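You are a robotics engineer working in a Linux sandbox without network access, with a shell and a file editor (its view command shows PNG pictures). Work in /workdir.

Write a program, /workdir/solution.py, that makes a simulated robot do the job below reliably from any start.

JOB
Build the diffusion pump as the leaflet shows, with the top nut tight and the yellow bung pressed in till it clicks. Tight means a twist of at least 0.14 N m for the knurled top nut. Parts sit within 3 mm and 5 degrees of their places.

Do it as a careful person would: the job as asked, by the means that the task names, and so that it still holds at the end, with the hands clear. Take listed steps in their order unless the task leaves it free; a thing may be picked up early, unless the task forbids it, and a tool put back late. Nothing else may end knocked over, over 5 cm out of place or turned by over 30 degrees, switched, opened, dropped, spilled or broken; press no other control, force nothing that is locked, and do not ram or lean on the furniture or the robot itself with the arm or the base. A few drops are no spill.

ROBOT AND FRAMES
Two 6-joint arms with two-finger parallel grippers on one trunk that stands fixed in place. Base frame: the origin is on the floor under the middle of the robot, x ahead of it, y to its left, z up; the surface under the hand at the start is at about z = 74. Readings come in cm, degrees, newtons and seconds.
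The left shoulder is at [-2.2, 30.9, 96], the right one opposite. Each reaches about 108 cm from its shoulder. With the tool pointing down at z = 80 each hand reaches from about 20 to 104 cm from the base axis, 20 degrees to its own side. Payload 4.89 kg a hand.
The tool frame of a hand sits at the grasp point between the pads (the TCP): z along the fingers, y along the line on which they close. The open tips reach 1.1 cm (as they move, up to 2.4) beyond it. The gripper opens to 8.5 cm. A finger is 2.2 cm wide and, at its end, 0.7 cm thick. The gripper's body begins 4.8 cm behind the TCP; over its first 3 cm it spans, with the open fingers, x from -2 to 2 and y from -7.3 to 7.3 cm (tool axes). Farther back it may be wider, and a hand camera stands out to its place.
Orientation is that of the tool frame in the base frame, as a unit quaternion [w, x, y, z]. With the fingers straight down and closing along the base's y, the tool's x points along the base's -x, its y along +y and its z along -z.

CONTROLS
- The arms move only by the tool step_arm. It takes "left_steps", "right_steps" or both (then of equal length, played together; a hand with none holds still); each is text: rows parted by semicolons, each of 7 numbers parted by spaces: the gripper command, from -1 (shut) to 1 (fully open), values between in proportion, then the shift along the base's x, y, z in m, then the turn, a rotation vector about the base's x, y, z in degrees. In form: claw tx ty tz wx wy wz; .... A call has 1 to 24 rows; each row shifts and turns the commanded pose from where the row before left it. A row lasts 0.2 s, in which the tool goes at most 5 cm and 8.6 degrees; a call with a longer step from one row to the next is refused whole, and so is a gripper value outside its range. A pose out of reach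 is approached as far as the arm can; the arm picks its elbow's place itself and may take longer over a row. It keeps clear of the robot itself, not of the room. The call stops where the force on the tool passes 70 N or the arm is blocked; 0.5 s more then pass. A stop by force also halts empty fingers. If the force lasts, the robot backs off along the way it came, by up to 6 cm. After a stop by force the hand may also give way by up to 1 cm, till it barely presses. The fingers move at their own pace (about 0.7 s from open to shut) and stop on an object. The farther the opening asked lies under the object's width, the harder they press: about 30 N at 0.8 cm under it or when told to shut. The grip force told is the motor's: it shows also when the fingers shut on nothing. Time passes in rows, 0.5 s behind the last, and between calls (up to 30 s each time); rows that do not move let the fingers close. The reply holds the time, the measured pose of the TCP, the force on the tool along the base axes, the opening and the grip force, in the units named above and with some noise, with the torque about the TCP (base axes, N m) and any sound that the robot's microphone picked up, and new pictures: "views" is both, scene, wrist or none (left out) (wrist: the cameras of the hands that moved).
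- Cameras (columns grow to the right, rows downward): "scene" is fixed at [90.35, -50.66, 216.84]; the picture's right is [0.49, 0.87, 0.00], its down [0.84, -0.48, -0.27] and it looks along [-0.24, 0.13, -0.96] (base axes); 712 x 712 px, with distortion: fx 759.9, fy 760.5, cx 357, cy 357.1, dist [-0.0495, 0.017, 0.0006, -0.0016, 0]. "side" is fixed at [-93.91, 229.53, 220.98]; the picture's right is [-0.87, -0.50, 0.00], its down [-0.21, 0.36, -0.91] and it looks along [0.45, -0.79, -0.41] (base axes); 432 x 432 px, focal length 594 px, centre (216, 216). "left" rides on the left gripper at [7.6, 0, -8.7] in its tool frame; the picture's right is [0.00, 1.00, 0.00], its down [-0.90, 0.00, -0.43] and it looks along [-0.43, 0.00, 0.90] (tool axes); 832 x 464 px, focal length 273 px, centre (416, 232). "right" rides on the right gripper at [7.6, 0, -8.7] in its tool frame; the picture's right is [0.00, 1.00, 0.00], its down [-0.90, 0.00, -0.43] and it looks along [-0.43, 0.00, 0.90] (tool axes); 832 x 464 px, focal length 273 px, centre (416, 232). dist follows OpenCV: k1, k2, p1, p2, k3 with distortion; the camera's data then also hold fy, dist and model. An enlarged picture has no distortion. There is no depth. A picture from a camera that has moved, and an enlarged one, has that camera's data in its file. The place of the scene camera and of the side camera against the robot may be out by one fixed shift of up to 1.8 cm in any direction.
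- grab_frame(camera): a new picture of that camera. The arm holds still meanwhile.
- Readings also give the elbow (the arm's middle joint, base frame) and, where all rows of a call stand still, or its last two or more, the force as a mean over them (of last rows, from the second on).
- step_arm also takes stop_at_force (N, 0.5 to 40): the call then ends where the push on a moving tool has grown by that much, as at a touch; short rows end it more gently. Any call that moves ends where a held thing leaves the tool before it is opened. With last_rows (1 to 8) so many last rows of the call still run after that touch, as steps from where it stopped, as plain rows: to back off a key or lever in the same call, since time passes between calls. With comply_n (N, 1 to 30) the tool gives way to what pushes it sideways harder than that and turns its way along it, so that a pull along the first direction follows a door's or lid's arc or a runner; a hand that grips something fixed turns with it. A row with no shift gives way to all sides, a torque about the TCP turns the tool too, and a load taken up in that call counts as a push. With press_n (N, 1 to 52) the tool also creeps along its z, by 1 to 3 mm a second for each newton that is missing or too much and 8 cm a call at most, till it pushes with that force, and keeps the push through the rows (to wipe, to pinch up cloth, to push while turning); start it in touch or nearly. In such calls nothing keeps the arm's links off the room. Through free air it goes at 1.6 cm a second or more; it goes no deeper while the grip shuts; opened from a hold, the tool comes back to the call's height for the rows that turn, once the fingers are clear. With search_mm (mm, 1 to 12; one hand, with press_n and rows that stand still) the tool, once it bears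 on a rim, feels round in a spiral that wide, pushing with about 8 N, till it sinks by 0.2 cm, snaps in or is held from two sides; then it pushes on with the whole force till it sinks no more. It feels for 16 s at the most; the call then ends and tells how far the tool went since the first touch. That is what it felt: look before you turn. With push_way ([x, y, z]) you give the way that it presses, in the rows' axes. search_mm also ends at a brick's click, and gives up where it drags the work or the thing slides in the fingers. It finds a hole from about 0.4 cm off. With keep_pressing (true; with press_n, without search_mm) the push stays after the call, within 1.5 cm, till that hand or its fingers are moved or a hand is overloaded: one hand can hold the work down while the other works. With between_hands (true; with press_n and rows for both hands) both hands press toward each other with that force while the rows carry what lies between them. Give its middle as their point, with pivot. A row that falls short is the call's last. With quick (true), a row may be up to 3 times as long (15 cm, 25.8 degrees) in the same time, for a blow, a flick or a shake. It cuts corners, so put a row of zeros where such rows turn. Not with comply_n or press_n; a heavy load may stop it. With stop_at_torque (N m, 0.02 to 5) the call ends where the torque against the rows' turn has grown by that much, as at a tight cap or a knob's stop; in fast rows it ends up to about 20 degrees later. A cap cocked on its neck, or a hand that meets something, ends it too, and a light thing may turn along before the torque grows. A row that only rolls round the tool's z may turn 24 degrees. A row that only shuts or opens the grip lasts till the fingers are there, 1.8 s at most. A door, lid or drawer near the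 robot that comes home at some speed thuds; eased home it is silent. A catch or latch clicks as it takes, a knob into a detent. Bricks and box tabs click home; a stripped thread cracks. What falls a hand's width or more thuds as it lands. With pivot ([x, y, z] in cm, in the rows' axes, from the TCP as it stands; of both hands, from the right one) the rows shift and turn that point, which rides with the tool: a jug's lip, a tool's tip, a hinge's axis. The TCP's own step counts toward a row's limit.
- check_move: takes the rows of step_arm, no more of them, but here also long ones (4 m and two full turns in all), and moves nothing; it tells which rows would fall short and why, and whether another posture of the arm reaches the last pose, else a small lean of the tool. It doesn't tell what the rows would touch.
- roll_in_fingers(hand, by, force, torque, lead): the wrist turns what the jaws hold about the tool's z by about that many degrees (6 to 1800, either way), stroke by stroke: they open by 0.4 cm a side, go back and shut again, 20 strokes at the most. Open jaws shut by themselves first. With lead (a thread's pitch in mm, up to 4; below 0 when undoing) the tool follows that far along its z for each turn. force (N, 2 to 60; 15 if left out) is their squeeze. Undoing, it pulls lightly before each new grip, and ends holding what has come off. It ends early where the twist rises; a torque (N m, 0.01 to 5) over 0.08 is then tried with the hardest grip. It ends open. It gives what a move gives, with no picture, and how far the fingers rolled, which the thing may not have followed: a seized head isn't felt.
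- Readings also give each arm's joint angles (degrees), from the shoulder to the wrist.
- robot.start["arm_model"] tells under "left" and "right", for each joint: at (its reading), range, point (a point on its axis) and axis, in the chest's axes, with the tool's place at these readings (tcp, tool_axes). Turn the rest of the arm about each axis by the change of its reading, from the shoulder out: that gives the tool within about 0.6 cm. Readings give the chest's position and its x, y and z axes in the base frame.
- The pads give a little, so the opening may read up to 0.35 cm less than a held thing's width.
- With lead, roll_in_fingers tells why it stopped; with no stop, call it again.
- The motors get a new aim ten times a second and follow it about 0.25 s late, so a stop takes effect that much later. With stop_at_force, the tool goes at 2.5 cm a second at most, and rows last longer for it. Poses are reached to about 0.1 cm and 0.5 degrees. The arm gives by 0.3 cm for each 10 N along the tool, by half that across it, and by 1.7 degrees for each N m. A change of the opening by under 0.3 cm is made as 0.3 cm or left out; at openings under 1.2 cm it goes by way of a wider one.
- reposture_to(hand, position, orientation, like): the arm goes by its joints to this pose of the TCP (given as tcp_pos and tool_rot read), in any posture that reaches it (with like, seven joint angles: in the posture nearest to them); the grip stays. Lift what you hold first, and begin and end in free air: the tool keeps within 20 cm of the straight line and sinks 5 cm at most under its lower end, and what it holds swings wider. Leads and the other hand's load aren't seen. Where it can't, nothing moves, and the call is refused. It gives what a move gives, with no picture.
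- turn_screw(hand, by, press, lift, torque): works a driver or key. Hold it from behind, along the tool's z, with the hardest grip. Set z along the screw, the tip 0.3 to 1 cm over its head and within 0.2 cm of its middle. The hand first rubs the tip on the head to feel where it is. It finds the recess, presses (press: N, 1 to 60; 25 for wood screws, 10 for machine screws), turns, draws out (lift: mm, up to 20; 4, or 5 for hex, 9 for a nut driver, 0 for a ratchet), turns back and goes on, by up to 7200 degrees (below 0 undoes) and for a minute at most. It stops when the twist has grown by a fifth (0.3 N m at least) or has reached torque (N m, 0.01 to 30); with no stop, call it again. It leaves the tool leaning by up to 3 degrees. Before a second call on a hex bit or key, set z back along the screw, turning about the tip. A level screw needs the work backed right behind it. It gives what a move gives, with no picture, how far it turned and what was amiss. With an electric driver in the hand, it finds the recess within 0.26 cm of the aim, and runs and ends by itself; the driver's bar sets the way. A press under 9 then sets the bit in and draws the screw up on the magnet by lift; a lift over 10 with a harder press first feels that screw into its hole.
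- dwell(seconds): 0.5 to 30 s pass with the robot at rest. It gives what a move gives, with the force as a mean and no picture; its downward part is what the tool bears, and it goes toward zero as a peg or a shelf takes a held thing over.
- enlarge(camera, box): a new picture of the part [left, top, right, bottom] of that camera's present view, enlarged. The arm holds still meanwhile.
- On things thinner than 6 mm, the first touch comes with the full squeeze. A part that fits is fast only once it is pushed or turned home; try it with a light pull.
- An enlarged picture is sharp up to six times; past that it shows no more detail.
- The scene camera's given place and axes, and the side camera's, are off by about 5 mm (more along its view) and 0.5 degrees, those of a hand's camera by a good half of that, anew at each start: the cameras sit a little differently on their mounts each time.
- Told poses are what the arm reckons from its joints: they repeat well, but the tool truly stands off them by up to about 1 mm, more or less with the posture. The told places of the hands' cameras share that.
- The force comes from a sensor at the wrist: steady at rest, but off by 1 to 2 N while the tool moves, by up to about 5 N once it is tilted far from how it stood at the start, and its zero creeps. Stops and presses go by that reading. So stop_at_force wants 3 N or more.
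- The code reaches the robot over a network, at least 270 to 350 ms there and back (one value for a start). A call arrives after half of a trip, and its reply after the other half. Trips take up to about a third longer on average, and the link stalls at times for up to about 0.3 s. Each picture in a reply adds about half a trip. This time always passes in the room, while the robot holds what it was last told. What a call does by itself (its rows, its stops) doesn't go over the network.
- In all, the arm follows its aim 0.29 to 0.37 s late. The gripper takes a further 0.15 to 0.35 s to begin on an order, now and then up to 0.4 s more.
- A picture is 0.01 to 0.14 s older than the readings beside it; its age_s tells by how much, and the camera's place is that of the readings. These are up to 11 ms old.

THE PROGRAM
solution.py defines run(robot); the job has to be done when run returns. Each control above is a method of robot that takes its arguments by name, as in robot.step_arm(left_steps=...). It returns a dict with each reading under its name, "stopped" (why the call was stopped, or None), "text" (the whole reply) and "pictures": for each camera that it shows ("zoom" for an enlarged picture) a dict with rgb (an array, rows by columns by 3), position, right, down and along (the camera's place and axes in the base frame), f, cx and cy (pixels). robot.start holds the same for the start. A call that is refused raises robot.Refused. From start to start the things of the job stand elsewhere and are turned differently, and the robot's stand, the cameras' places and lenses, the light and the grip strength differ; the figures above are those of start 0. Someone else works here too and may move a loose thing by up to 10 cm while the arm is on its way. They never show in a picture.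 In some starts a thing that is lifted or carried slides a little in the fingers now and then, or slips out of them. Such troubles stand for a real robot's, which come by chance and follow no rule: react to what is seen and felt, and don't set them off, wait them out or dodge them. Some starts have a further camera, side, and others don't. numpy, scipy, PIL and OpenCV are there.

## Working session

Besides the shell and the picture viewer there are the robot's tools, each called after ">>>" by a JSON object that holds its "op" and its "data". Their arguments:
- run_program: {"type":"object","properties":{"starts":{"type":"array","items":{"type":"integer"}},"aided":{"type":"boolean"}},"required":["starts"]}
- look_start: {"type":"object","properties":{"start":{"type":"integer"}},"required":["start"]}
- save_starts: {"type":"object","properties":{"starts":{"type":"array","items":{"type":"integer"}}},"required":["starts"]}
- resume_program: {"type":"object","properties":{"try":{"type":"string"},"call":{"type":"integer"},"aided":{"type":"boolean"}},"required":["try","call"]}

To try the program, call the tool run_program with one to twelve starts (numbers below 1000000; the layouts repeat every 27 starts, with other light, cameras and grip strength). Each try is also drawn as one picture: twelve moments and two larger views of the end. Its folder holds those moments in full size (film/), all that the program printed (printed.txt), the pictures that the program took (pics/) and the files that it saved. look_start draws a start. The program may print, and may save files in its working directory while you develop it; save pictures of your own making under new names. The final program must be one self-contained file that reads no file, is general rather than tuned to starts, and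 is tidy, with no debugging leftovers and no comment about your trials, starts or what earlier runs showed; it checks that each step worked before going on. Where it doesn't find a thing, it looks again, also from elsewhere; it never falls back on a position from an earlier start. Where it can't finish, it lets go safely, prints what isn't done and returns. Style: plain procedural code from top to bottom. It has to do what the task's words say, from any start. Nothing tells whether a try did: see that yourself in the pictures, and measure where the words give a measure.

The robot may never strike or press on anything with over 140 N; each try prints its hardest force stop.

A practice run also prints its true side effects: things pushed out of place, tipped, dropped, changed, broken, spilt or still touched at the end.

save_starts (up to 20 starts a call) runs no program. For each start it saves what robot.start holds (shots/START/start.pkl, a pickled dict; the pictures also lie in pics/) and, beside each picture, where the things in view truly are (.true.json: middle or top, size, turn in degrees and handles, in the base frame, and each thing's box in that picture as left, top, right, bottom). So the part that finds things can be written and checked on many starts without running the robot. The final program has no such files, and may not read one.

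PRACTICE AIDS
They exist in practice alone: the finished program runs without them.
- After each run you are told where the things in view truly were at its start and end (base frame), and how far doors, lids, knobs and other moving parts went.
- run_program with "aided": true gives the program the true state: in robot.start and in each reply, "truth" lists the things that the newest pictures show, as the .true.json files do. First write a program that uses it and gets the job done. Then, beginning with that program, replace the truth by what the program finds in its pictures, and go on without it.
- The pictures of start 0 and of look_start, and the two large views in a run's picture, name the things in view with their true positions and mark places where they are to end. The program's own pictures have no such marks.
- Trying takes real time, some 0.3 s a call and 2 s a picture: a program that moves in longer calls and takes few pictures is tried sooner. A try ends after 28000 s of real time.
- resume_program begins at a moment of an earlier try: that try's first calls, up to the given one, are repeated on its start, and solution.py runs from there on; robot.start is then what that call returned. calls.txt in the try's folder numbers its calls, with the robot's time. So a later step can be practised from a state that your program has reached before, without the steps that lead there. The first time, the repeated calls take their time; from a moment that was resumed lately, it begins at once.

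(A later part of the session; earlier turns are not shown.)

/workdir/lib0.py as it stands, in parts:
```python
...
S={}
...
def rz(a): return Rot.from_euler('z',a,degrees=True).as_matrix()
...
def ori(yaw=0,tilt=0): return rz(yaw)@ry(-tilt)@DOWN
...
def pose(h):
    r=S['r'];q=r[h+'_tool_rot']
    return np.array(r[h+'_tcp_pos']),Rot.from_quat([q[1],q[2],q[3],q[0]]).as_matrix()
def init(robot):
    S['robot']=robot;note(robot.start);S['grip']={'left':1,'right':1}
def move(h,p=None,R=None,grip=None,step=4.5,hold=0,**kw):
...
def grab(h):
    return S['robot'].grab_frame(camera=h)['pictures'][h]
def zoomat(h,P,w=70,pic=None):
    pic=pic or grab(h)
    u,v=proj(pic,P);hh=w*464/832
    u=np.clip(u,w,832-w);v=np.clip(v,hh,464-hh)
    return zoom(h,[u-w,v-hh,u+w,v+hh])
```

View /workdir/v/a.png

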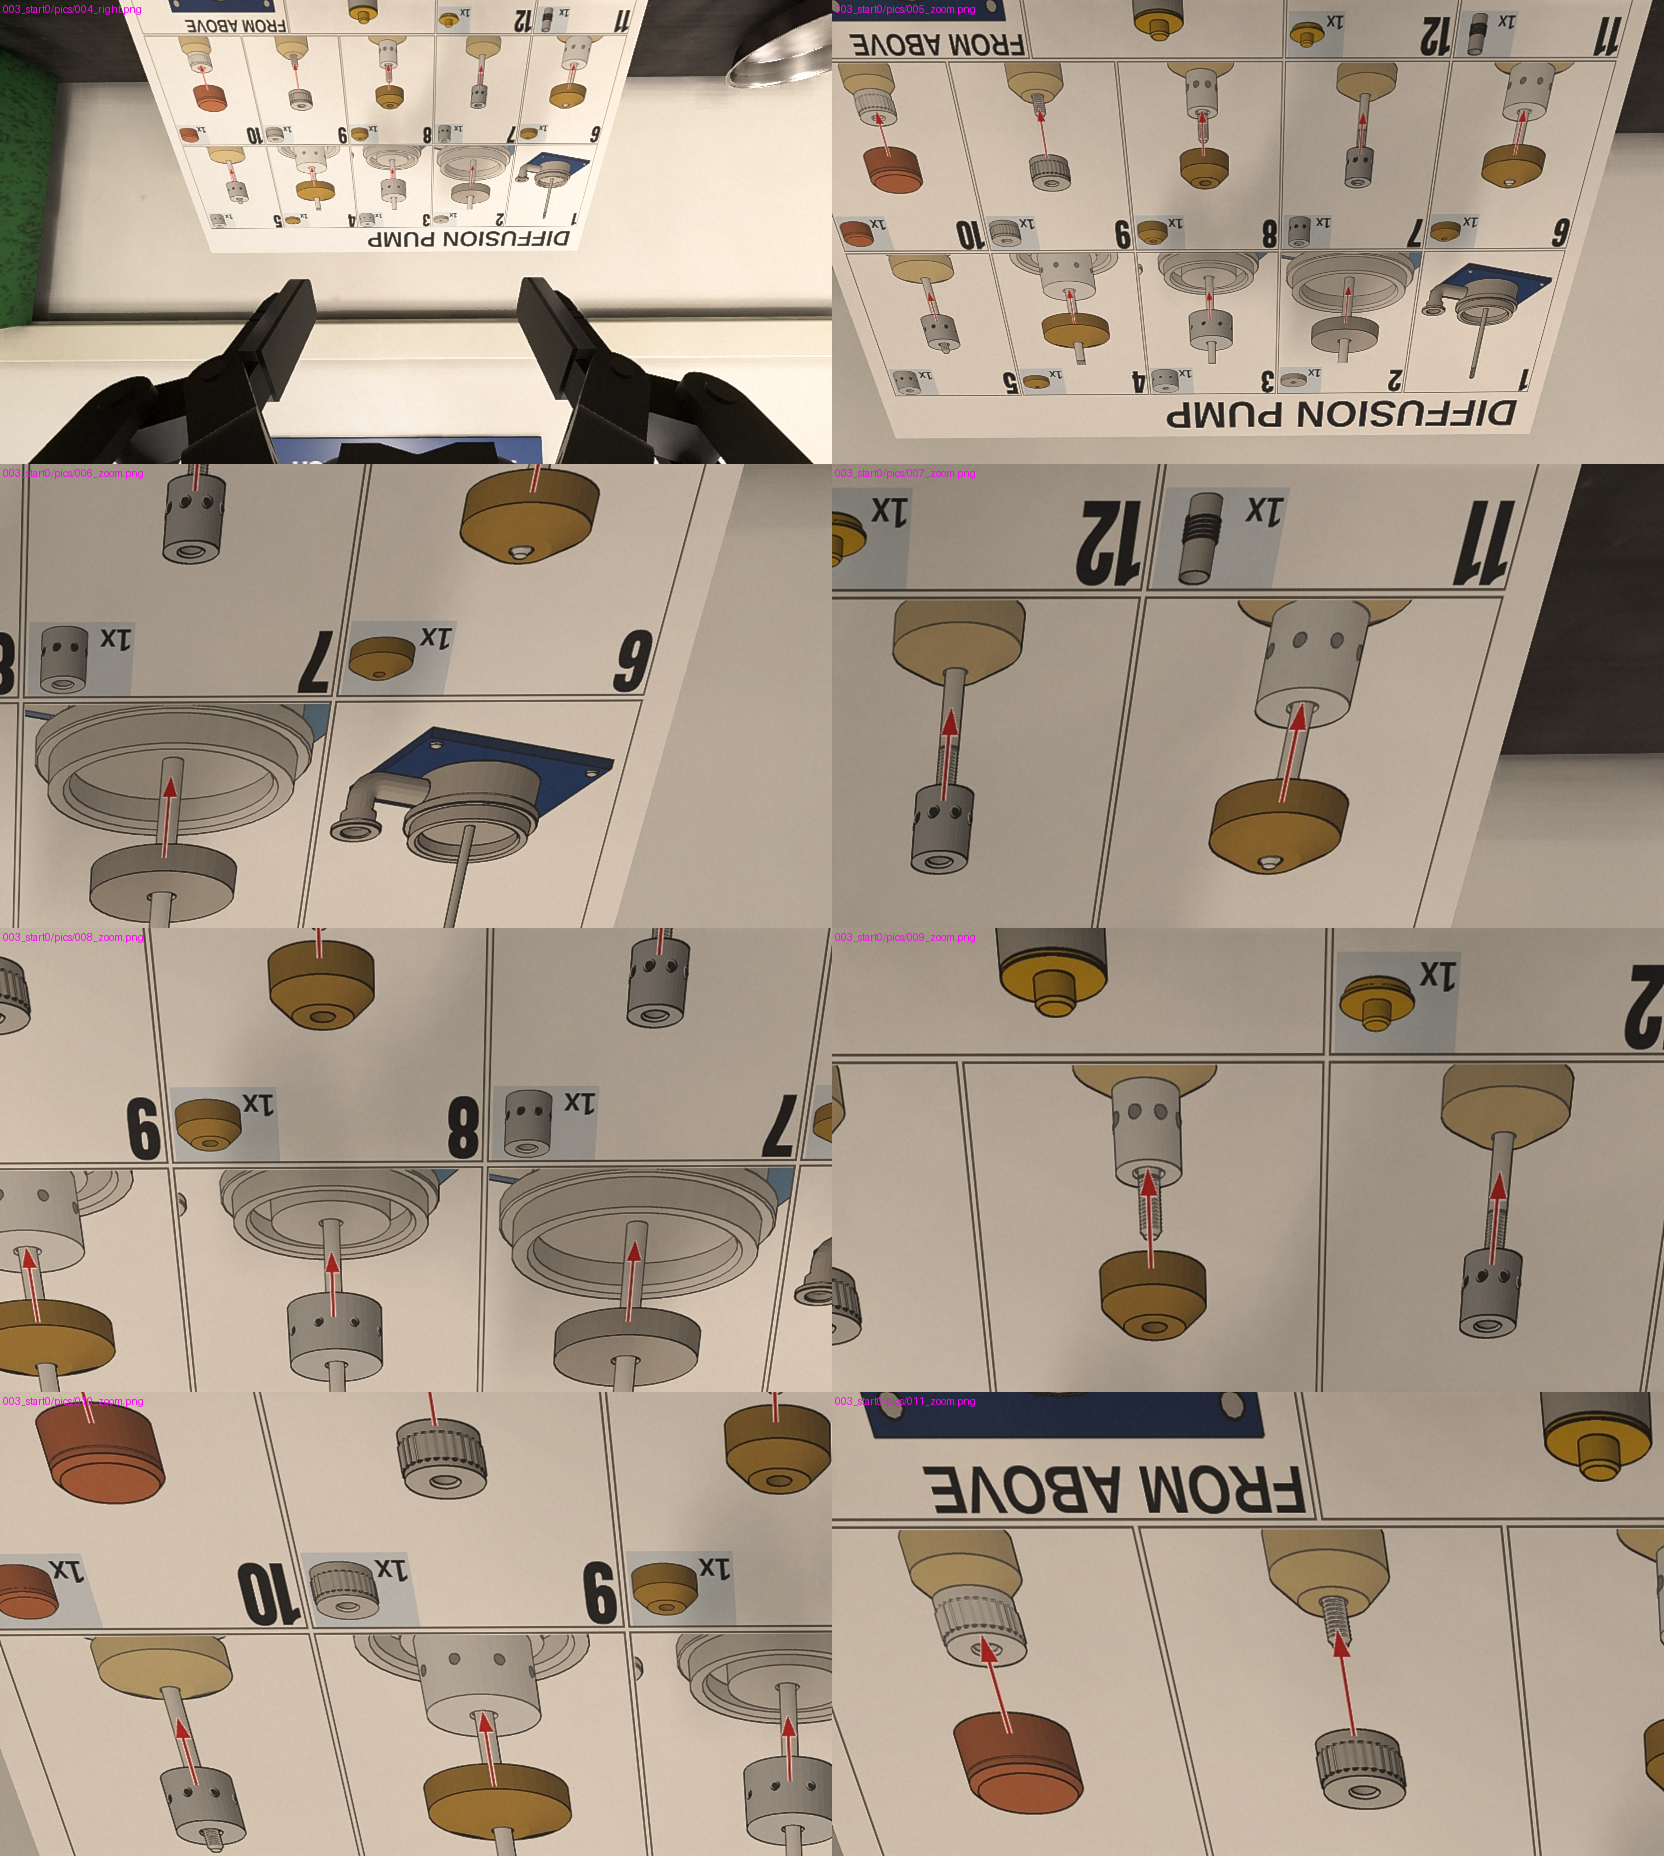

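View /workdir/v/b.png

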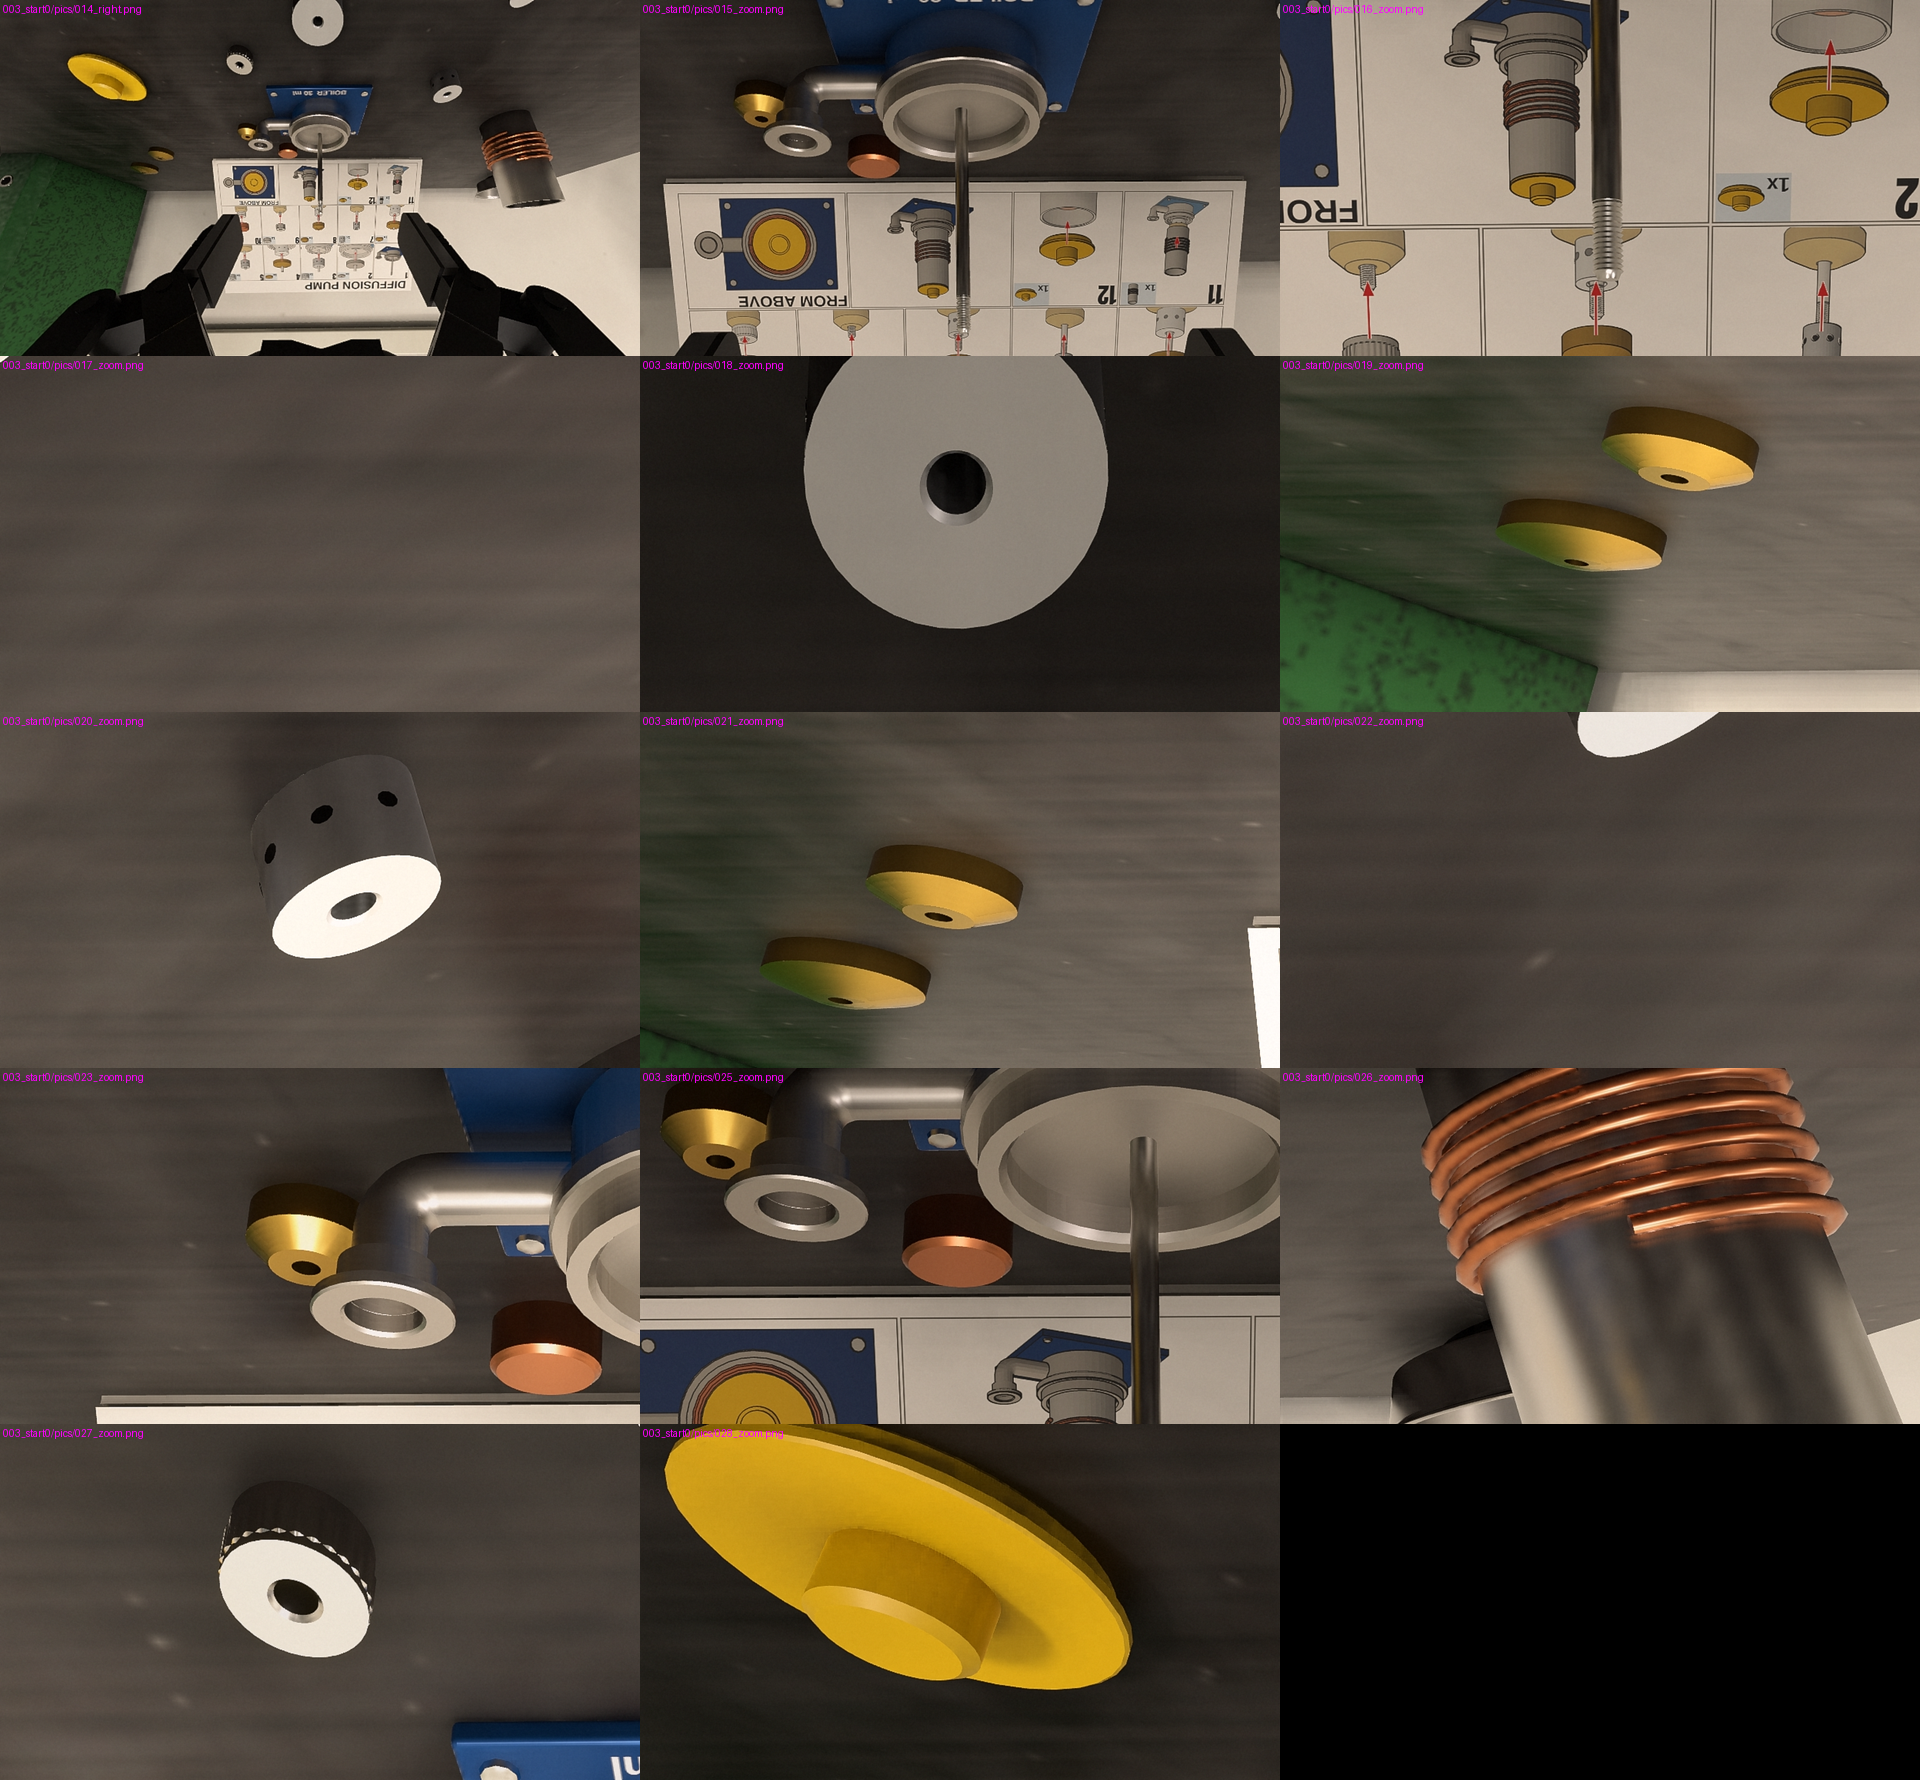

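```bash
cd /workdir; python3 - <<'E'
import pickle,json,numpy as np
from scipy.spatial.transform import Rotation as Rot
np.set_printoptions(precision=3,suppress=True,linewidth=200)
for s in range(14):
    d=pickle.load(open(f'shots/{s}/start.pkl','rb'))
    o=[]
    for h in('left','right'):
        q=d[h+'_tool_rot'];R=Rot.from_quat([*q[1:],q[0]]).as_matrix();p=d['pictures'][h]
        o+=[R.T@(p['position']-d[h+'_tcp_pos']),R.T@p['along']]
    t=json.load(open(f'shots/{s}/pics/000_scene.true.json'))['things']
    print(s,*o,set(x['tilt'] for x in t),set(x['foot_top_z'][0] for x in t))
print(d['arm_model'])
print([k for k in d])
E
cat > t.py <<'E'
def run(robot):
    init(robot)
    r=move('left',[47,35,112])
    T={t['name']:np.array(t['centre']) for t in robot.start['truth']}
    log=[]
    def shot(tag,P,size,pic=None):
        pic=pic or grab('right')
        d=(np.array(P)-pic['position'])@pic['along']
        w=max(70,size*273/d*832/464/2)
        z=zoomat('right',P,w,pic); log.append((tag,np.array(P),z,{k:v for k,v in S['r'].items() if k!='pictures'})); return pic
    B=np.array([66.3,-31,79])
    for yaw,tilt,back,z in [(0,0,2,97),(60,0,2,97),(-60,0,2,97),(0,35,5,96),(0,50,9,93),(50,35,5,96),(0,-20,-3,98)]:
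        R=ori(yaw,tilt)
        move('right',np.r_[B[:2]-back*rz(yaw)[:2,0],z],R,hold=2)
        pic=shot('base',B,12)
        shot('rod',B+[0,0,10],4,pic)
        if yaw==0:
          for n in('small jet skirt','copper cold cap'): shot(n,T[n],5,pic)
    for n,c in T.items():
        if n in('cap','lab bottle','small jet skirt','copper cold cap'):continue
        hh=10 if n=='pump barrel' else 0
        move('right',np.r_[pose('right')[0][:2],100],ori(0,0))
        move('right',np.r_[c[:2],100],ori(0,0))
        move('right',np.r_[c[:2],90+hh],ori(0,0),hold=2)
        shot(n,c,7+hh)
        if c[0]>55 and abs(c[1]+31)>12 and n not in('medium chimney',):
            move('right',np.r_[c[:2]-[5,0],84+hh*0.8],ori(0,35),hold=2)
            shot(n,c,7+hh)
        else:
            move('right',np.r_[c[:2]-[8,0],86],ori(0,35),hold=2)
            shot(n,c,7)
    pickle.dump(log,open('log.pkl','wb'))
E
cat lib0.py t.py > solution.py
```

```text
0 [ 7.5    0.025 -8.64 ] [-0.428 -0.001  0.904] [ 7.6    0.035 -8.64 ] [-0.428 -0.001  0.904] {0} {74.0, 91.4, 79.8}
1 [ 7.77   0.106 -8.63 ] [-0.431 -0.001  0.902] [ 7.7   -0.005 -8.64 ] [-0.431 -0.     0.902] {0} {74.0}
2 [ 7.53  0.11 -8.62] [-0.429  0.001  0.903] [ 7.615  0.02  -8.661] [-0.429  0.     0.903] {0} {74.0}
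3 [ 7.48   0.077 -8.6  ] [-0.429  0.     0.903] [ 7.6    0.001 -8.63 ] [-0.43   0.002  0.903] {0} {74.0, 91.4, 79.8}
4 [ 7.557  0.19  -8.635] [-0.429  0.001  0.903] [ 7.65   0.063 -8.64 ] [-0.43  -0.001  0.903] {0} {74.0, 91.4}
5 [ 7.61 -0.17 -8.63] [-0.431  0.001  0.902] [ 7.62 -0.06 -8.63] [-0.431  0.002  0.902] {0} {74.0, 91.4, 79.8}
6 [ 7.76  -0.094 -8.59 ] [-0.431  0.     0.902] [ 7.643 -0.015 -8.635] [-0.43  -0.001  0.903] {0} {74.0}
7 [ 7.69  -0.173 -8.62 ] [-0.431 -0.003  0.902] [ 7.627 -0.012 -8.625] [-0.431 -0.001  0.902] {0} {74.0, 91.4, 79.8}
8 [ 7.57  0.17 -8.64] [-0.429 -0.     0.903] [ 7.66   0.057 -8.65 ] [-0.429 -0.001  0.903] {0} {74.0, 91.4, 79.8}
9 [ 7.65 -0.18 -8.63] [-0.43  -0.     0.903] [ 7.573 -0.057 -8.655] [-0.43   0.001  0.903] {0} {74.0}
10 [ 7.72  0.11 -8.61] [-0.429  0.001  0.903] [ 7.66  0.02 -8.63] [-0.43   0.     0.903] {0} {74.0, 91.4, 79.8}
11 [ 7.74 -0.06 -8.64] [-0.43   0.     0.903] [ 7.64  -0.015 -8.66 ] [-0.43  -0.001  0.903] {0} {74.0}
12 [ 7.55  0.17 -8.6 ] [-0.43  -0.     0.903] [ 7.623  0.06  -8.635] [-0.429 -0.001  0.903] {0} {74.0, 91.4, 79.8}
13 [ 7.47  -0.015 -8.62 ] [-0.43  -0.002  0.903] [ 7.593  0.015 -8.605] [-0.43  -0.001  0.903] {0} {74.0, 91.4}
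{'left': {'at': [37.03, 16.93, 0.0, 71.23, 88.17, 89.97, 37.12], 'range': [[-170.0, 170.0], [-95.0, 112.0], [0.0, 0.0], [2.0, 164.0], [-66.0, 273.0], [-170.0, 170.0], [-175.0, 175.0]], 'point': [[6.0, 42.0, 0.0], [-2.31, 30.98, 0.0], [-2.31, 30.98, 0.0], [15.46, 33.99, 40.66], [46.74, 10.39, 41.92], [39.09, 0.25, 41.92], [47.07, -5.78, 31.92]], 'axis': [[0.0, 0.0, -1.0], [0.6023, 0.7983, 0.0], [0.0, 0.0, 0.0], [0.6023, 0.7983, 0.0], [-0.6023, -0.7983, 0.0], [0.7983, -0.6023, 0.0002], [0.0002, 0.0006, 1.0]], 'slides': [False, False, False, False, False, False, False], 'tcp': [47.07, -5.79, 17.71], 'tool_axes': [[-1.0, -0.0014, 0.0002], [-0.0014, 1.0, -0.0006], [-0.0002, -0.0006, -1.0]]}, 'right': {'at': [-34.79, -12.97, 0.0, 101.19, 88.29, 89.92, -34.84], 'range': [[-170.0, 170.0], [-95.0, 112.0], [0.0, 0.0], [2.0, 164.0], [-66.0, 273.0], [-170.0, 170.0], [-175.0, 175.0]], 'point': [[6.0, -42.0, 0.0], [13.87, -30.67, 0.0], [13.87, -30.67, 0.0], [-1.44, -35.98, 41.41], [30.74, -58.34, 42.64], [37.99, -47.91, 42.64], [46.22, -53.61, 32.65]], 'axis': [[0.0, 0.0, 1.0], [0.5706, 0.8212, 0.0], [0.0, 0.0, 0.0], [0.5706, 0.8212, 0.0], [-0.5706, -0.8212, 0.0], [-0.8212, 0.5706, -0.0014], [0.0019, 0.0003, -1.0]], 'slides': [False, False, False, False, False, False, False], 'tcp': [46.25, -53.61, 18.45], 'tool_axes': [[-1.0, -0.0008, -0.0019], [-0.0008, 1.0, 0.0003], [0.0019, 0.0003, -1.0]]}}
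['stopped', 'text', 't', 'left_tcp_pos', 'left_tool_rot', 'left_ft_force', 'left_torque', 'left_finger_gap', 'left_finger_force', 'left_joint angles', 'left_elbow', 'right_tcp_pos', 'right_tool_rot', 'right_ft_force', 'right_torque', 'right_finger_gap', 'right_finger_force', 'right_joint angles', 'right_elbow', 'chest position', 'chest axes', 'pictures', 'arm_model']
```

>>> {"op": "run_program", "data": {"starts": [0], "aided": true}}

```text
start 0: the program ran to its end; ended at 150 s after 109 calls; force stops 0; side effects: none; picture: runs/004_start0/film.png
truly, at the start (base frame, cm): splash plate middle [41.5, -14.3, 74.4], turned -28.0 degrees; large chimney middle [53.2, -31.1, 75.2], turned -137.0 degrees; large jet skirt middle [84.9, -68.6, 74.7], turned -70.0 degrees; medium chimney middle [60.9, -17.4, 75.1], turned 132.0 degrees; medium jet skirt middle [77.8, -60.0, 74.7], turned -1.0 degrees; small chimney middle [51.7, -17.4, 75.0], turned 76.0 degrees; small jet skirt middle [70.5, -41.7, 74.7], turned -50.0 degrees; copper cold cap middle [76.6, -36.6, 74.8], turned -46.0 degrees; pump barrel middle [69.3, -3.8, 80.2], turned -135.0 degrees; knurled top nut middle [57.9, -38.4, 74.6], turned 116.0 degrees; inlet bung middle [60.0, -52.5, 75.2], turned -130.0 degrees; cap middle [6.7, -64.5, 92.7], turned -171.0 degrees; lab bottle middle [6.7, -64.5, 86.6], turned -171.0 degrees
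truly, at the end (base frame, cm): splash plate middle [41.5, -14.3, 74.4], turned -28.0 degrees; large chimney middle [53.2, -31.1, 75.2], turned -137.0 degrees; large jet skirt middle [84.9, -68.6, 74.7], turned -70.0 degrees; medium chimney middle [60.9, -17.4, 75.1], turned 132.0 degrees; medium jet skirt middle [77.8, -60.0, 74.7], turned -1.0 degrees; small chimney middle [51.7, -17.4, 75.0], turned 76.0 degrees; small jet skirt middle [70.5, -41.7, 74.7], turned -50.0 degrees; copper cold cap middle [76.6, -36.6, 74.8], turned -46.0 degrees; pump barrel middle [69.3, -3.8, 80.2], turned -135.0 degrees; knurled top nut middle [57.9, -38.4, 74.6], turned 116.0 degrees; inlet bung middle [60.0, -52.5, 75.2], turned -130.0 degrees; diffusion pump leaflet middle [90.9, -31.4, 87.3], turned -91.0 degrees
```

```bash
cd /workdir; ls runs/004_start0; cat runs/004_start0/printed.txt; python3 - <<'E'
import pickle,numpy as np,cv2
from scipy.spatial.transform import Rotation as Rot
np.set_printoptions(precision=3,suppress=True,linewidth=200)
L=pickle.load(open('runs/004_start0/log.pkl','rb'))
ims=[]
for i,(tag,P,z,r) in enumerate(L):
    im=z['rgb'][:,116:716].copy(); im=cv2.resize(im,(300,232),interpolation=cv2.INTER_AREA);cv2.putText(im,str(i),(3,15),0,.5,(255,0,255));ims.append(im)
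while len(ims)%6:ims.append(ims[0]*0)
cv2.imwrite('v/a.png',np.vstack([np.hstack(ims[i:i+6]) for i in range(0,len(ims),6)])[...,::-1])
print(L[0][3])
E
```

```text
calls.txt
film
film.png
log.pkl
pics
printed.txt
solution.py
{'stopped': None, 'text': "t: 5.6\nleft_tcp_pos: [46.92, 35.01, 111.99]\nleft_tool_rot: [0.0, -0.001, 1.0, 0.0]\nleft_ft_force: [0.1, 0.1, -0.2]\nleft_mean force: [0.0, 0.0, -0.35]\nleft_torque: [-0.02, 0.01, 0.01]\nleft_finger_gap: 8.51\nleft_finger_force: 0.0\nleft_joint angles: [-9.1, -13.4, 0.0, 105.1, 91.6, 90.0, -9.0]\nleft_elbow: [-3.59, 39.71, 137.3]\nright_tcp_pos: [64.32, -31.01, 96.96]\nright_tool_rot: [-0.001, -0.001, 1.0, 0.0]\nright_ft_force: [-0.5, -1.0, -0.5]\nright_mean force: [0.68, -0.03, -0.32]\nright_torque: [0.13, -0.08, 0.0]\nright_finger_gap: 8.51\nright_finger_force: 0.0\nright_joint angles: [-2.4, 16.2, 0.0, 97.3, 113.4, 90.0, -2.4]\nright_elbow: [17.9, -41.79, 136.8]\nright joints allow a turn about the tool's z of: [170.0, -170.0]\nchest position: [-0.01, 0.01, 95.99]\nchest axes: [[1.0, 0.0001, 0.0], [-0.0001, 1.0, 0.0], [0.0, 0.0, 1.0]]", 't': 5.6, 'left_tcp_pos': [46.92, 35.01, 111.99], 'left_tool_rot': [0.0, -0.001, 1.0, 0.0], 'left_ft_force': [0.1, 0.1, -0.2], 'left_mean force': [0.0, 0.0, -0.35], 'left_torque': [-0.02, 0.01, 0.01], 'left_finger_gap': 8.51, 'left_finger_force': 0.0, 'left_joint angles': [-9.1, -13.4, 0.0, 105.1, 91.6, 90.0, -9.0], 'left_elbow': [-3.59, 39.71, 137.3], 'right_tcp_pos': [64.32, -31.01, 96.96], 'right_tool_rot': [-0.001, -0.001, 1.0, 0.0], 'right_ft_force': [-0.5, -1.0, -0.5], 'right_mean force': [0.68, -0.03, -0.32], 'right_torque': [0.13, -0.08, 0.0], 'right_finger_gap': 8.51, 'right_finger_force': 0.0, 'right_joint angles': [-2.4, 16.2, 0.0, 97.3, 113.4, 90.0, -2.4], 'right_elbow': [17.9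, -41.79, 136.8], "right joints allow a turn about the tool's z of": [170.0, -170.0], 'chest position': [-0.01, 0.01, 95.99], 'chest axes': [[1.0, 0.0001, 0.0], [-0.0001, 1.0, 0.0], [0.0, 0.0, 1.0]], 'truth': [{'name': 'splash plate', 'centre': [41.5, -14.3, 74.4], 'size': [4.4, 4.4, 0.9], 'yaw': -28.0, 'tilt': 0, 'foot_top_z': [74.0, 74.9]}, {'name': 'large chimney', 'centre': [53.2, -31.1, 75.2], 'size': [3.6, 3.4, 2.4], 'yaw': -137.0, 'tilt': 0, 'foot_top_z': [74.0, 76.4]}, {'name': 'large jet skirt', 'centre': [84.9, -68.6, 74.7], 'size': [4.7, 4.7, 1.5], 'yaw': -70.0, 'tilt': 0, 'foot_top_z': [74.0, 75.5]}, {'name': 'medium chimney', 'centre': [60.9, -17.4, 75.1], 'size': [2.6, 2.5, 2.2], 'yaw': 132.0, 'tilt': 0, 'foot_top_z': [74.0, 76.2]}, {'name': 'medium jet skirt', 'centre': [77.8, -60.0, 74.7], 'size': [3.8, 3.8, 1.5], 'yaw': -1.0, 'tilt': 0, 'foot_top_z': [74.0, 75.5]}, {'name': 'small chimney', 'centre': [51.7, -17.4, 75.0], 'size': [1.8, 1.7, 2.0], 'yaw': 76.0, 'tilt': 0, 'foot_top_z': [74.0, 76.0]}, {'name': 'small jet skirt', 'centre': [70.5, -41.7, 74.7], 'size': [3.0, 3.0, 1.5], 'yaw': -50.0, 'tilt': 0, 'foot_top_z': [74.0, 75.5]}, {'name': 'copper cold cap', 'centre': [76.6, -36.6, 74.8], 'size': [3.3, 3.3, 1.6], 'yaw': -46.0, 'tilt': 0, 'foot_top_z': [74.0, 75.6]}, {'name': 'pump barrel', 'centre': [69.3, -3.8, 80.2], 'size': [6.6, 6.6, 12.4], 'yaw': -135.0, 'tilt': 0, 'foot_top_z': [74.0, 86.4]}, {'name': 'knurled top nut', 'centre': [57.9, -38.4, 74.6], 'size': [2.2, 2.1, 1.2], 'yaw': 116.0, 'tilt': 0, 'foot_top_z': [74.0, 75.2]}, {'name': 'inlet bung', 'centre': [60.0, -52.5, 75.2], 'size': [5.8, 5.8, 2.4], 'yaw': -130.0, 'tilt': 0, 'foot_top_z': [74.0, 76.4]}, {'name': 'diffusion pump leaflet', 'centre': [90.9, -31.4, 87.3], 'size': [42.0, 19.3, 26.5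], 'yaw': -91.0, 'tilt': 0, 'foot_top_z': [74.0, 100.5]}]}
```

View /workdir/v/a.png

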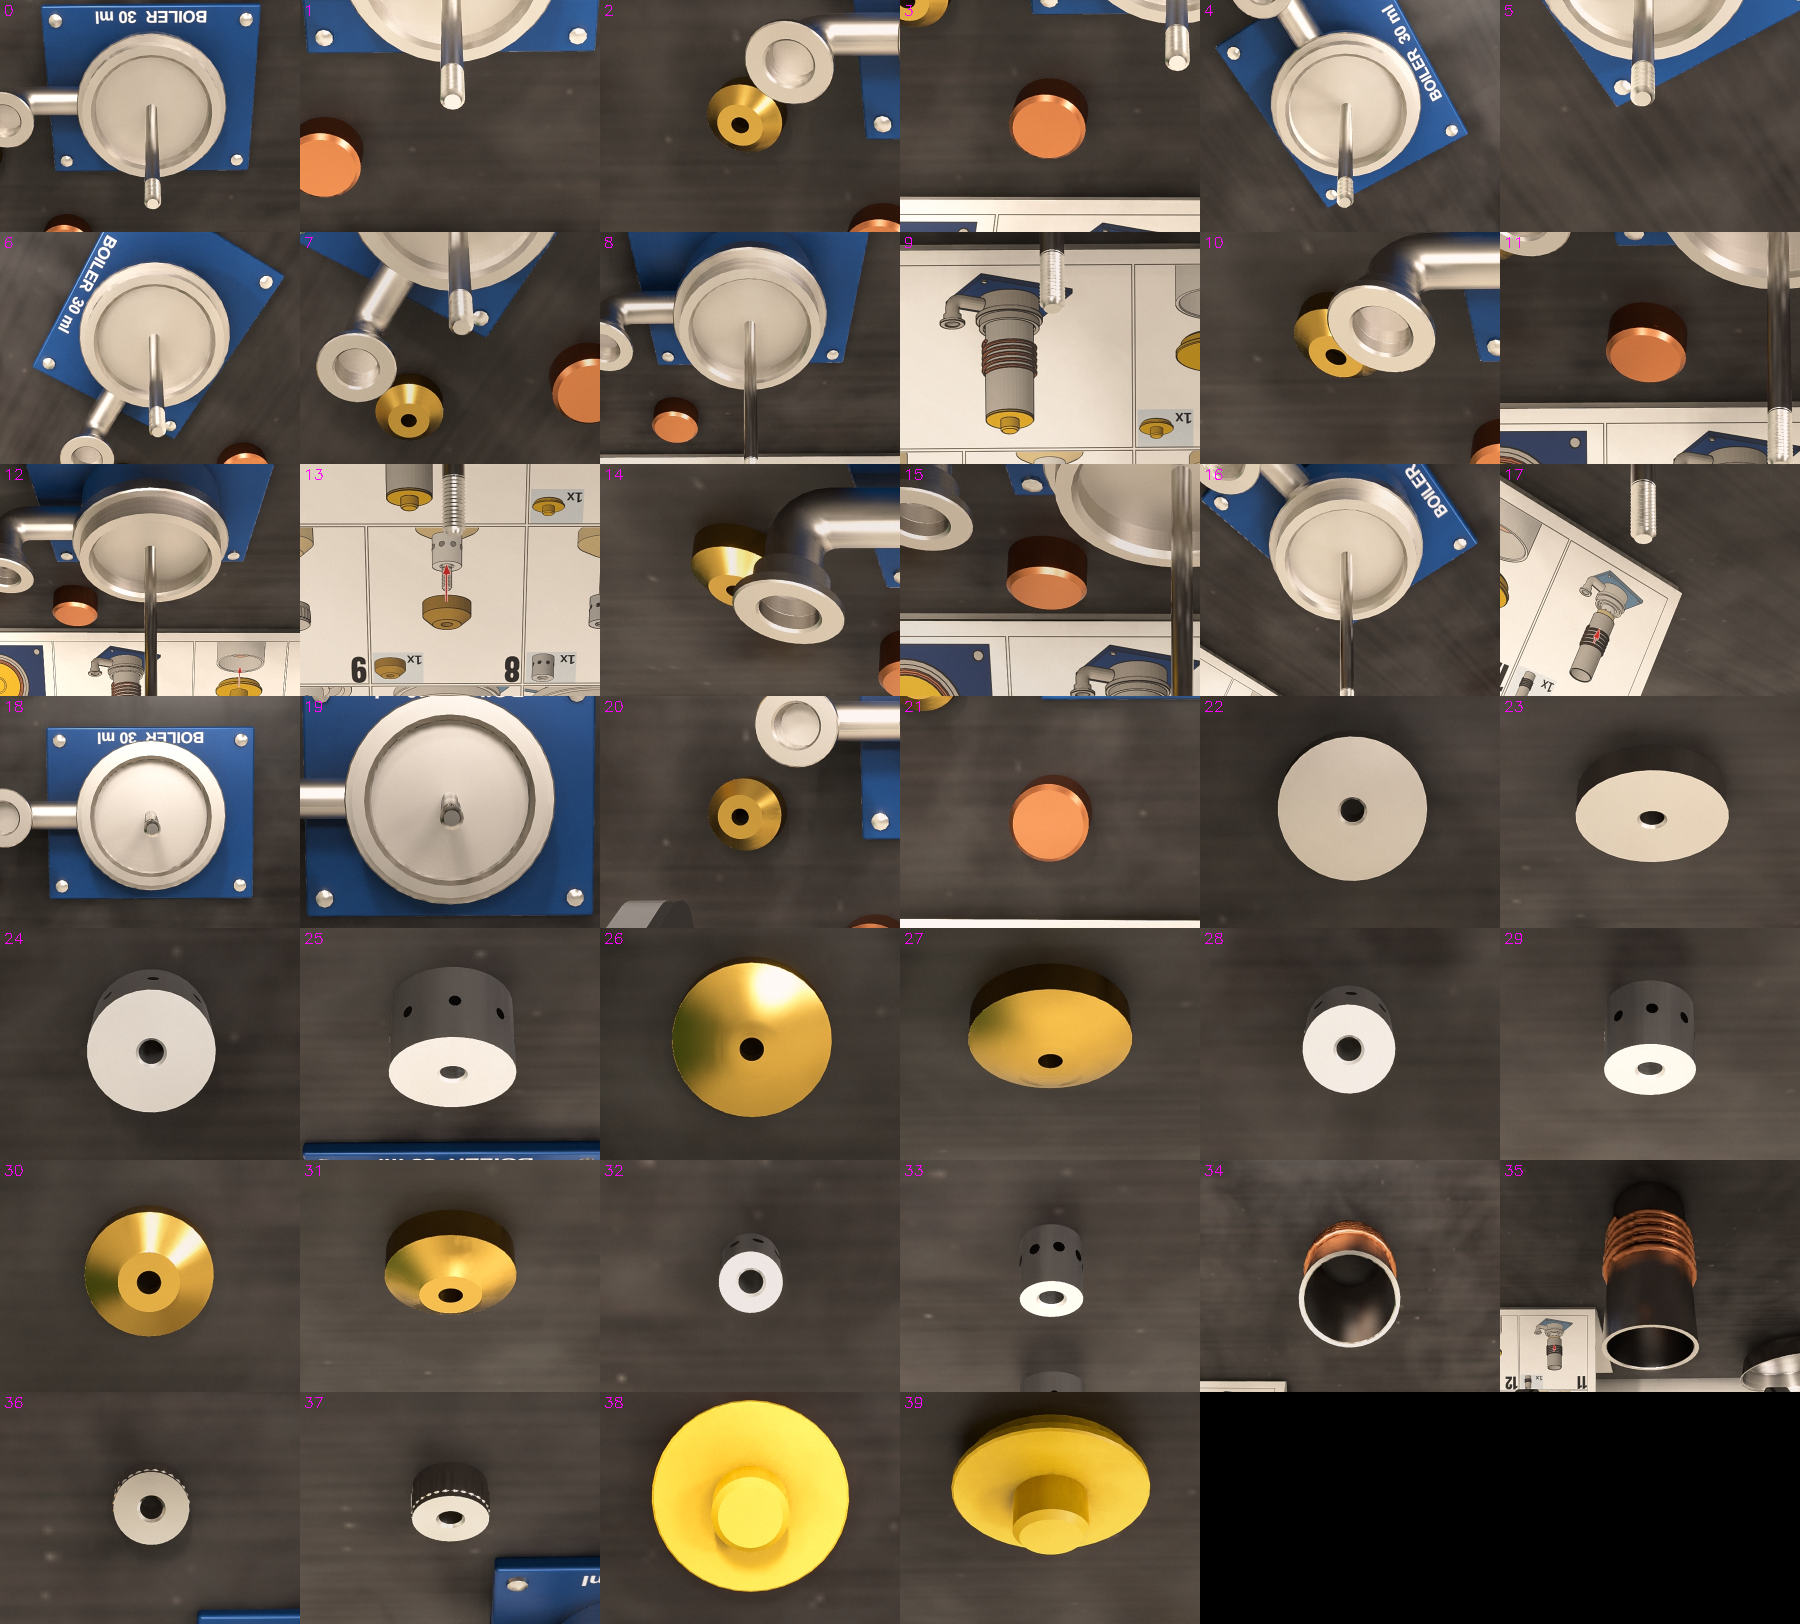

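```bash
cd /workdir; cat > meas.py <<'E'
import pickle,numpy as np,cv2
from scipy.spatial.transform import Rotation as Rot
from scipy.optimize import least_squares
from scipy.ndimage import map_coordinates
np.set_printoptions(precision=3,suppress=True,linewidth=200)
CAL=np.zeros(6)
def cam(pic,cal=None):
    cal=CAL if cal is None else cal
    A=np.stack([pic['right'],pic['down'],pic['along']],1)
    return pic['position']+A@cal[:3],A@Rot.from_rotvec(cal[3:],degrees=True).as_matrix()
def proj(pic,P,cal=None):
    c,A=cam(pic,cal);d=(np.asarray(P,float)-c)@A
    return d[...,:2]/d[...,2:]*pic['f']+[pic['cx']-.5,pic['cy']-.5]
def back(pic,uv,z):
    c,A=cam(pic);d=A@np.r_[(np.array(uv)+.5-[pic['cx'],pic['cy']])/pic['f'],1];return c+d*(z-c[2])/d[2]
def samp(im,uv): 
    uv=uv.astype(np.float32);sh=uv.shape[:-1];uv=uv.reshape(-1,sh[-1],2)
    return cv2.remap(im,uv[...,0],uv[...,1],cv2.INTER_LINEAR,borderMode=cv2.BORDER_REPLICATE).reshape(*sh,-1)
def img(pic):
    if 'im' not in pic: pic['im']=cv2.GaussianBlur(pic['rgb'].astype(np.float32),(0,0),1.0)
    return pic['im']
TH=np.linspace(0,2*np.pi,120,endpoint=False)
def circ(c,r,th=TH): return np.array(c)+r*np.stack([np.cos(th),np.sin(th),0*th],-1)
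def edges(pic,c,r,reach):
    uv=proj(pic,circ(c,r));t=proj(pic,circ(c,r,TH+.01))-uv;n=np.stack([t[:,1],-t[:,0]],1);n/=np.linalg.norm(n,axis=1)[:,None]
    s=np.arange(-reach-1,reach+1.01,.5)
    v=samp(img(pic),uv[:,None]+s[None,:,None]*n[:,None]);g=np.linalg.norm(v[:,2:]-v[:,:-2],axis=2)
    k=g[:,1:-1].argmax(1)+1;i=np.arange(len(k));a,b,d=g[i,k-1],g[i,k],g[i,k+1]
    off=s[k+1]+.5*np.clip(.5*(a-d)/(a-2*b+d-1e-6),-1,1)
    return uv+off[:,None]*n,n,b
def rzmap(pics,xy,rs,zs):
    out=np.zeros((len(zs),len(rs)))
    for pic in pics:
        im=img(pic)
        for i,z in enumerate(zs):
            P=np.stack([circ([*xy,z],r) for r in rs]);P2=np.stack([circ([*xy,z],r,TH+.01) for r in rs])
            uv=proj(pic,P);t=proj(pic,P2)-uv;n=np.stack([t[...,1],-t[...,0]],-1);n/=np.linalg.norm(n,axis=-1)[...,None]
            g=np.linalg.norm(samp(im,uv+n)-samp(im,uv-n),axis=-1)
            out[i]+=np.minimum(g,20).mean(1)/len(pics)
    return out
def peaks(m,rs,zs,n=10):
    from scipy.ndimage import maximum_filter
    k=np.argwhere(m==maximum_filter(m,7));k=sorted(k,key=lambda a:-m[a[0],a[1]])[:n]
    return [(round(float(rs[j]),3),round(float(zs[i]),3),round(float(m[i,j]),1)) for i,j in k]
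E
cat > m1.py <<'E'
from meas import *
import meas
L=pickle.load(open('runs/004_start0/log.pkl','rb'))
G={'splash':([22,23],2.2,74.9),'lc':([24,25],1.7,76.4),'mc':([28,29],1.25,76.2),'sc':([32,33],.85,76.0),'ms':([30,31],.8,75.5),'bar':([34,35],2.8,86.4),'nut':([36,37],1.0,75.2)}
from scipy.optimize import least_squares
res={}
for n,(ids,r,z) in G.items():
  for i in ids:
    pic=L[i][2];x=np.r_[L[i][1][:2],r]
    if n=='ms': x[2]=.33
    for reach in(40,20,10,5,3,3):
        e,nn,g=edges(pic,[*x[:2],z],x[2],reach if n!='ms' else min(reach,25))
        f=lambda x:((proj(pic,circ([*x[:2],z],x[2]))-e)*nn).sum(1)
        x=least_squares(f,x,loss='cauchy',f_scale=reach/4).x
    print(n,i,x,x[:2]-L[i][1][:2],np.median(abs(f(x))))
E
python3 m1.py
```

```text
splash 22 [ 41.276 -14.294   2.265] [-0.224  0.006] 0.15796304886557028
splash 23 [ 41.186 -14.276   2.252] [-0.314  0.024] 0.40998553362966855
lc 24 [ 53.044 -31.085   1.856] [-0.156  0.015] 0.10874343740184295
lc 25 [ 52.988 -31.066   1.851] [-0.212  0.034] 0.3581776126825681
mc 28 [ 60.722 -17.444   1.344] [-0.178 -0.044] 0.10677705731589296
mc 29 [ 60.6   -17.443   1.337] [-0.3   -0.043] 0.2893670235332034
sc 32 [ 51.507 -17.441   0.933] [-0.193 -0.041] 0.08109129770630455
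sc 33 [ 51.413 -17.407   0.928] [-0.287 -0.007] 0.20409803157739914
ms 30 [ 77.667 -60.029   0.36 ] [-0.133 -0.029] 0.05526898087873349
ms 31 [ 77.575 -60.023   0.359] [-0.225 -0.023] 0.0986925535499018
bar 34 [69.167 -3.689  2.836] [-0.133  0.111] 0.9344857001638969
bar 35 [69.052 -3.83   2.667] [-0.248 -0.03 ] 0.2918109900684571
nut 36 [ 57.669 -38.443   1.136] [-0.231 -0.043] 0.12032767811092893
nut 37 [ 57.579 -38.418   1.131] [-0.321 -0.018] 0.20388702364058364
```

```bash
cd /workdir; cat > m2.py <<'E'
from meas import *
import meas
L=pickle.load(open('runs/004_start0/log.pkl','rb'))
# circles: ids, r, z, xy
G={'splash':([22,23],2.26,74.9,[41.25,-14.29]),'lc':([24,25],1.85,76.4,[53.02,-31.08]),'mc':([28,29],1.34,76.2,[60.67,-17.44]),'sc':([32,33],.93,76.0,[51.46,-17.42]),'nut':([36,37],1.13,75.2,[57.63,-38.43])}
B=[L[i][2] for i in(0,4,6,8,12,16,18)]
def rim(pic):
    best=[]
    for x in np.arange(65.5,67.5,.1):
        for y in np.arange(-32,-30,.1):
            best.append((rzmap([pic],(x,y),np.arange(2.7,3.9,.04),[79]).max(),x,y))
    return max(best)
print(rim(B[-1]))
rs=np.arange(2.5,4.3,.01);zs=np.arange(76,81,.02)
_,x,y=rim(B[-1])
m=rzmap([B[0],B[3],B[4],B[6]],(x,y),rs,zs);print(peaks(m,rs,zs))
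cv2.imwrite('v/a.png',cv2.resize((m[::-1]*255/m.max()).astype(np.uint8),None,fx=3,fy=3))
E
python3 m2.py
```

```text
(np.float64(20.0), np.float64(66.49999999999994), np.float64(-30.999999999999986))
[(4.14, 76.9, 16.5), (4.13, 76.98, 16.5), (3.24, 77.94, 15.3), (4.08, 77.4, 15.1), (3.75, 77.92, 14.1), (3.08, 77.68, 13.5), (3.22, 78.3, 13.2), (3.26, 78.18, 13.1), (3.96, 77.72, 12.6), (3.03, 77.32, 12.0)]
```

```bash
cd /workdir; python3 - <<'E'
import pickle,numpy as np,cv2
L=pickle.load(open('runs/004_start0/log.pkl','rb'))
cv2.imwrite('v/b.png',np.vstack([np.hstack([L[i][2]['rgb'] for i in r]) for r in((0,12),(1,17))])[...,::-1])
E
```

```text
(no output)
```

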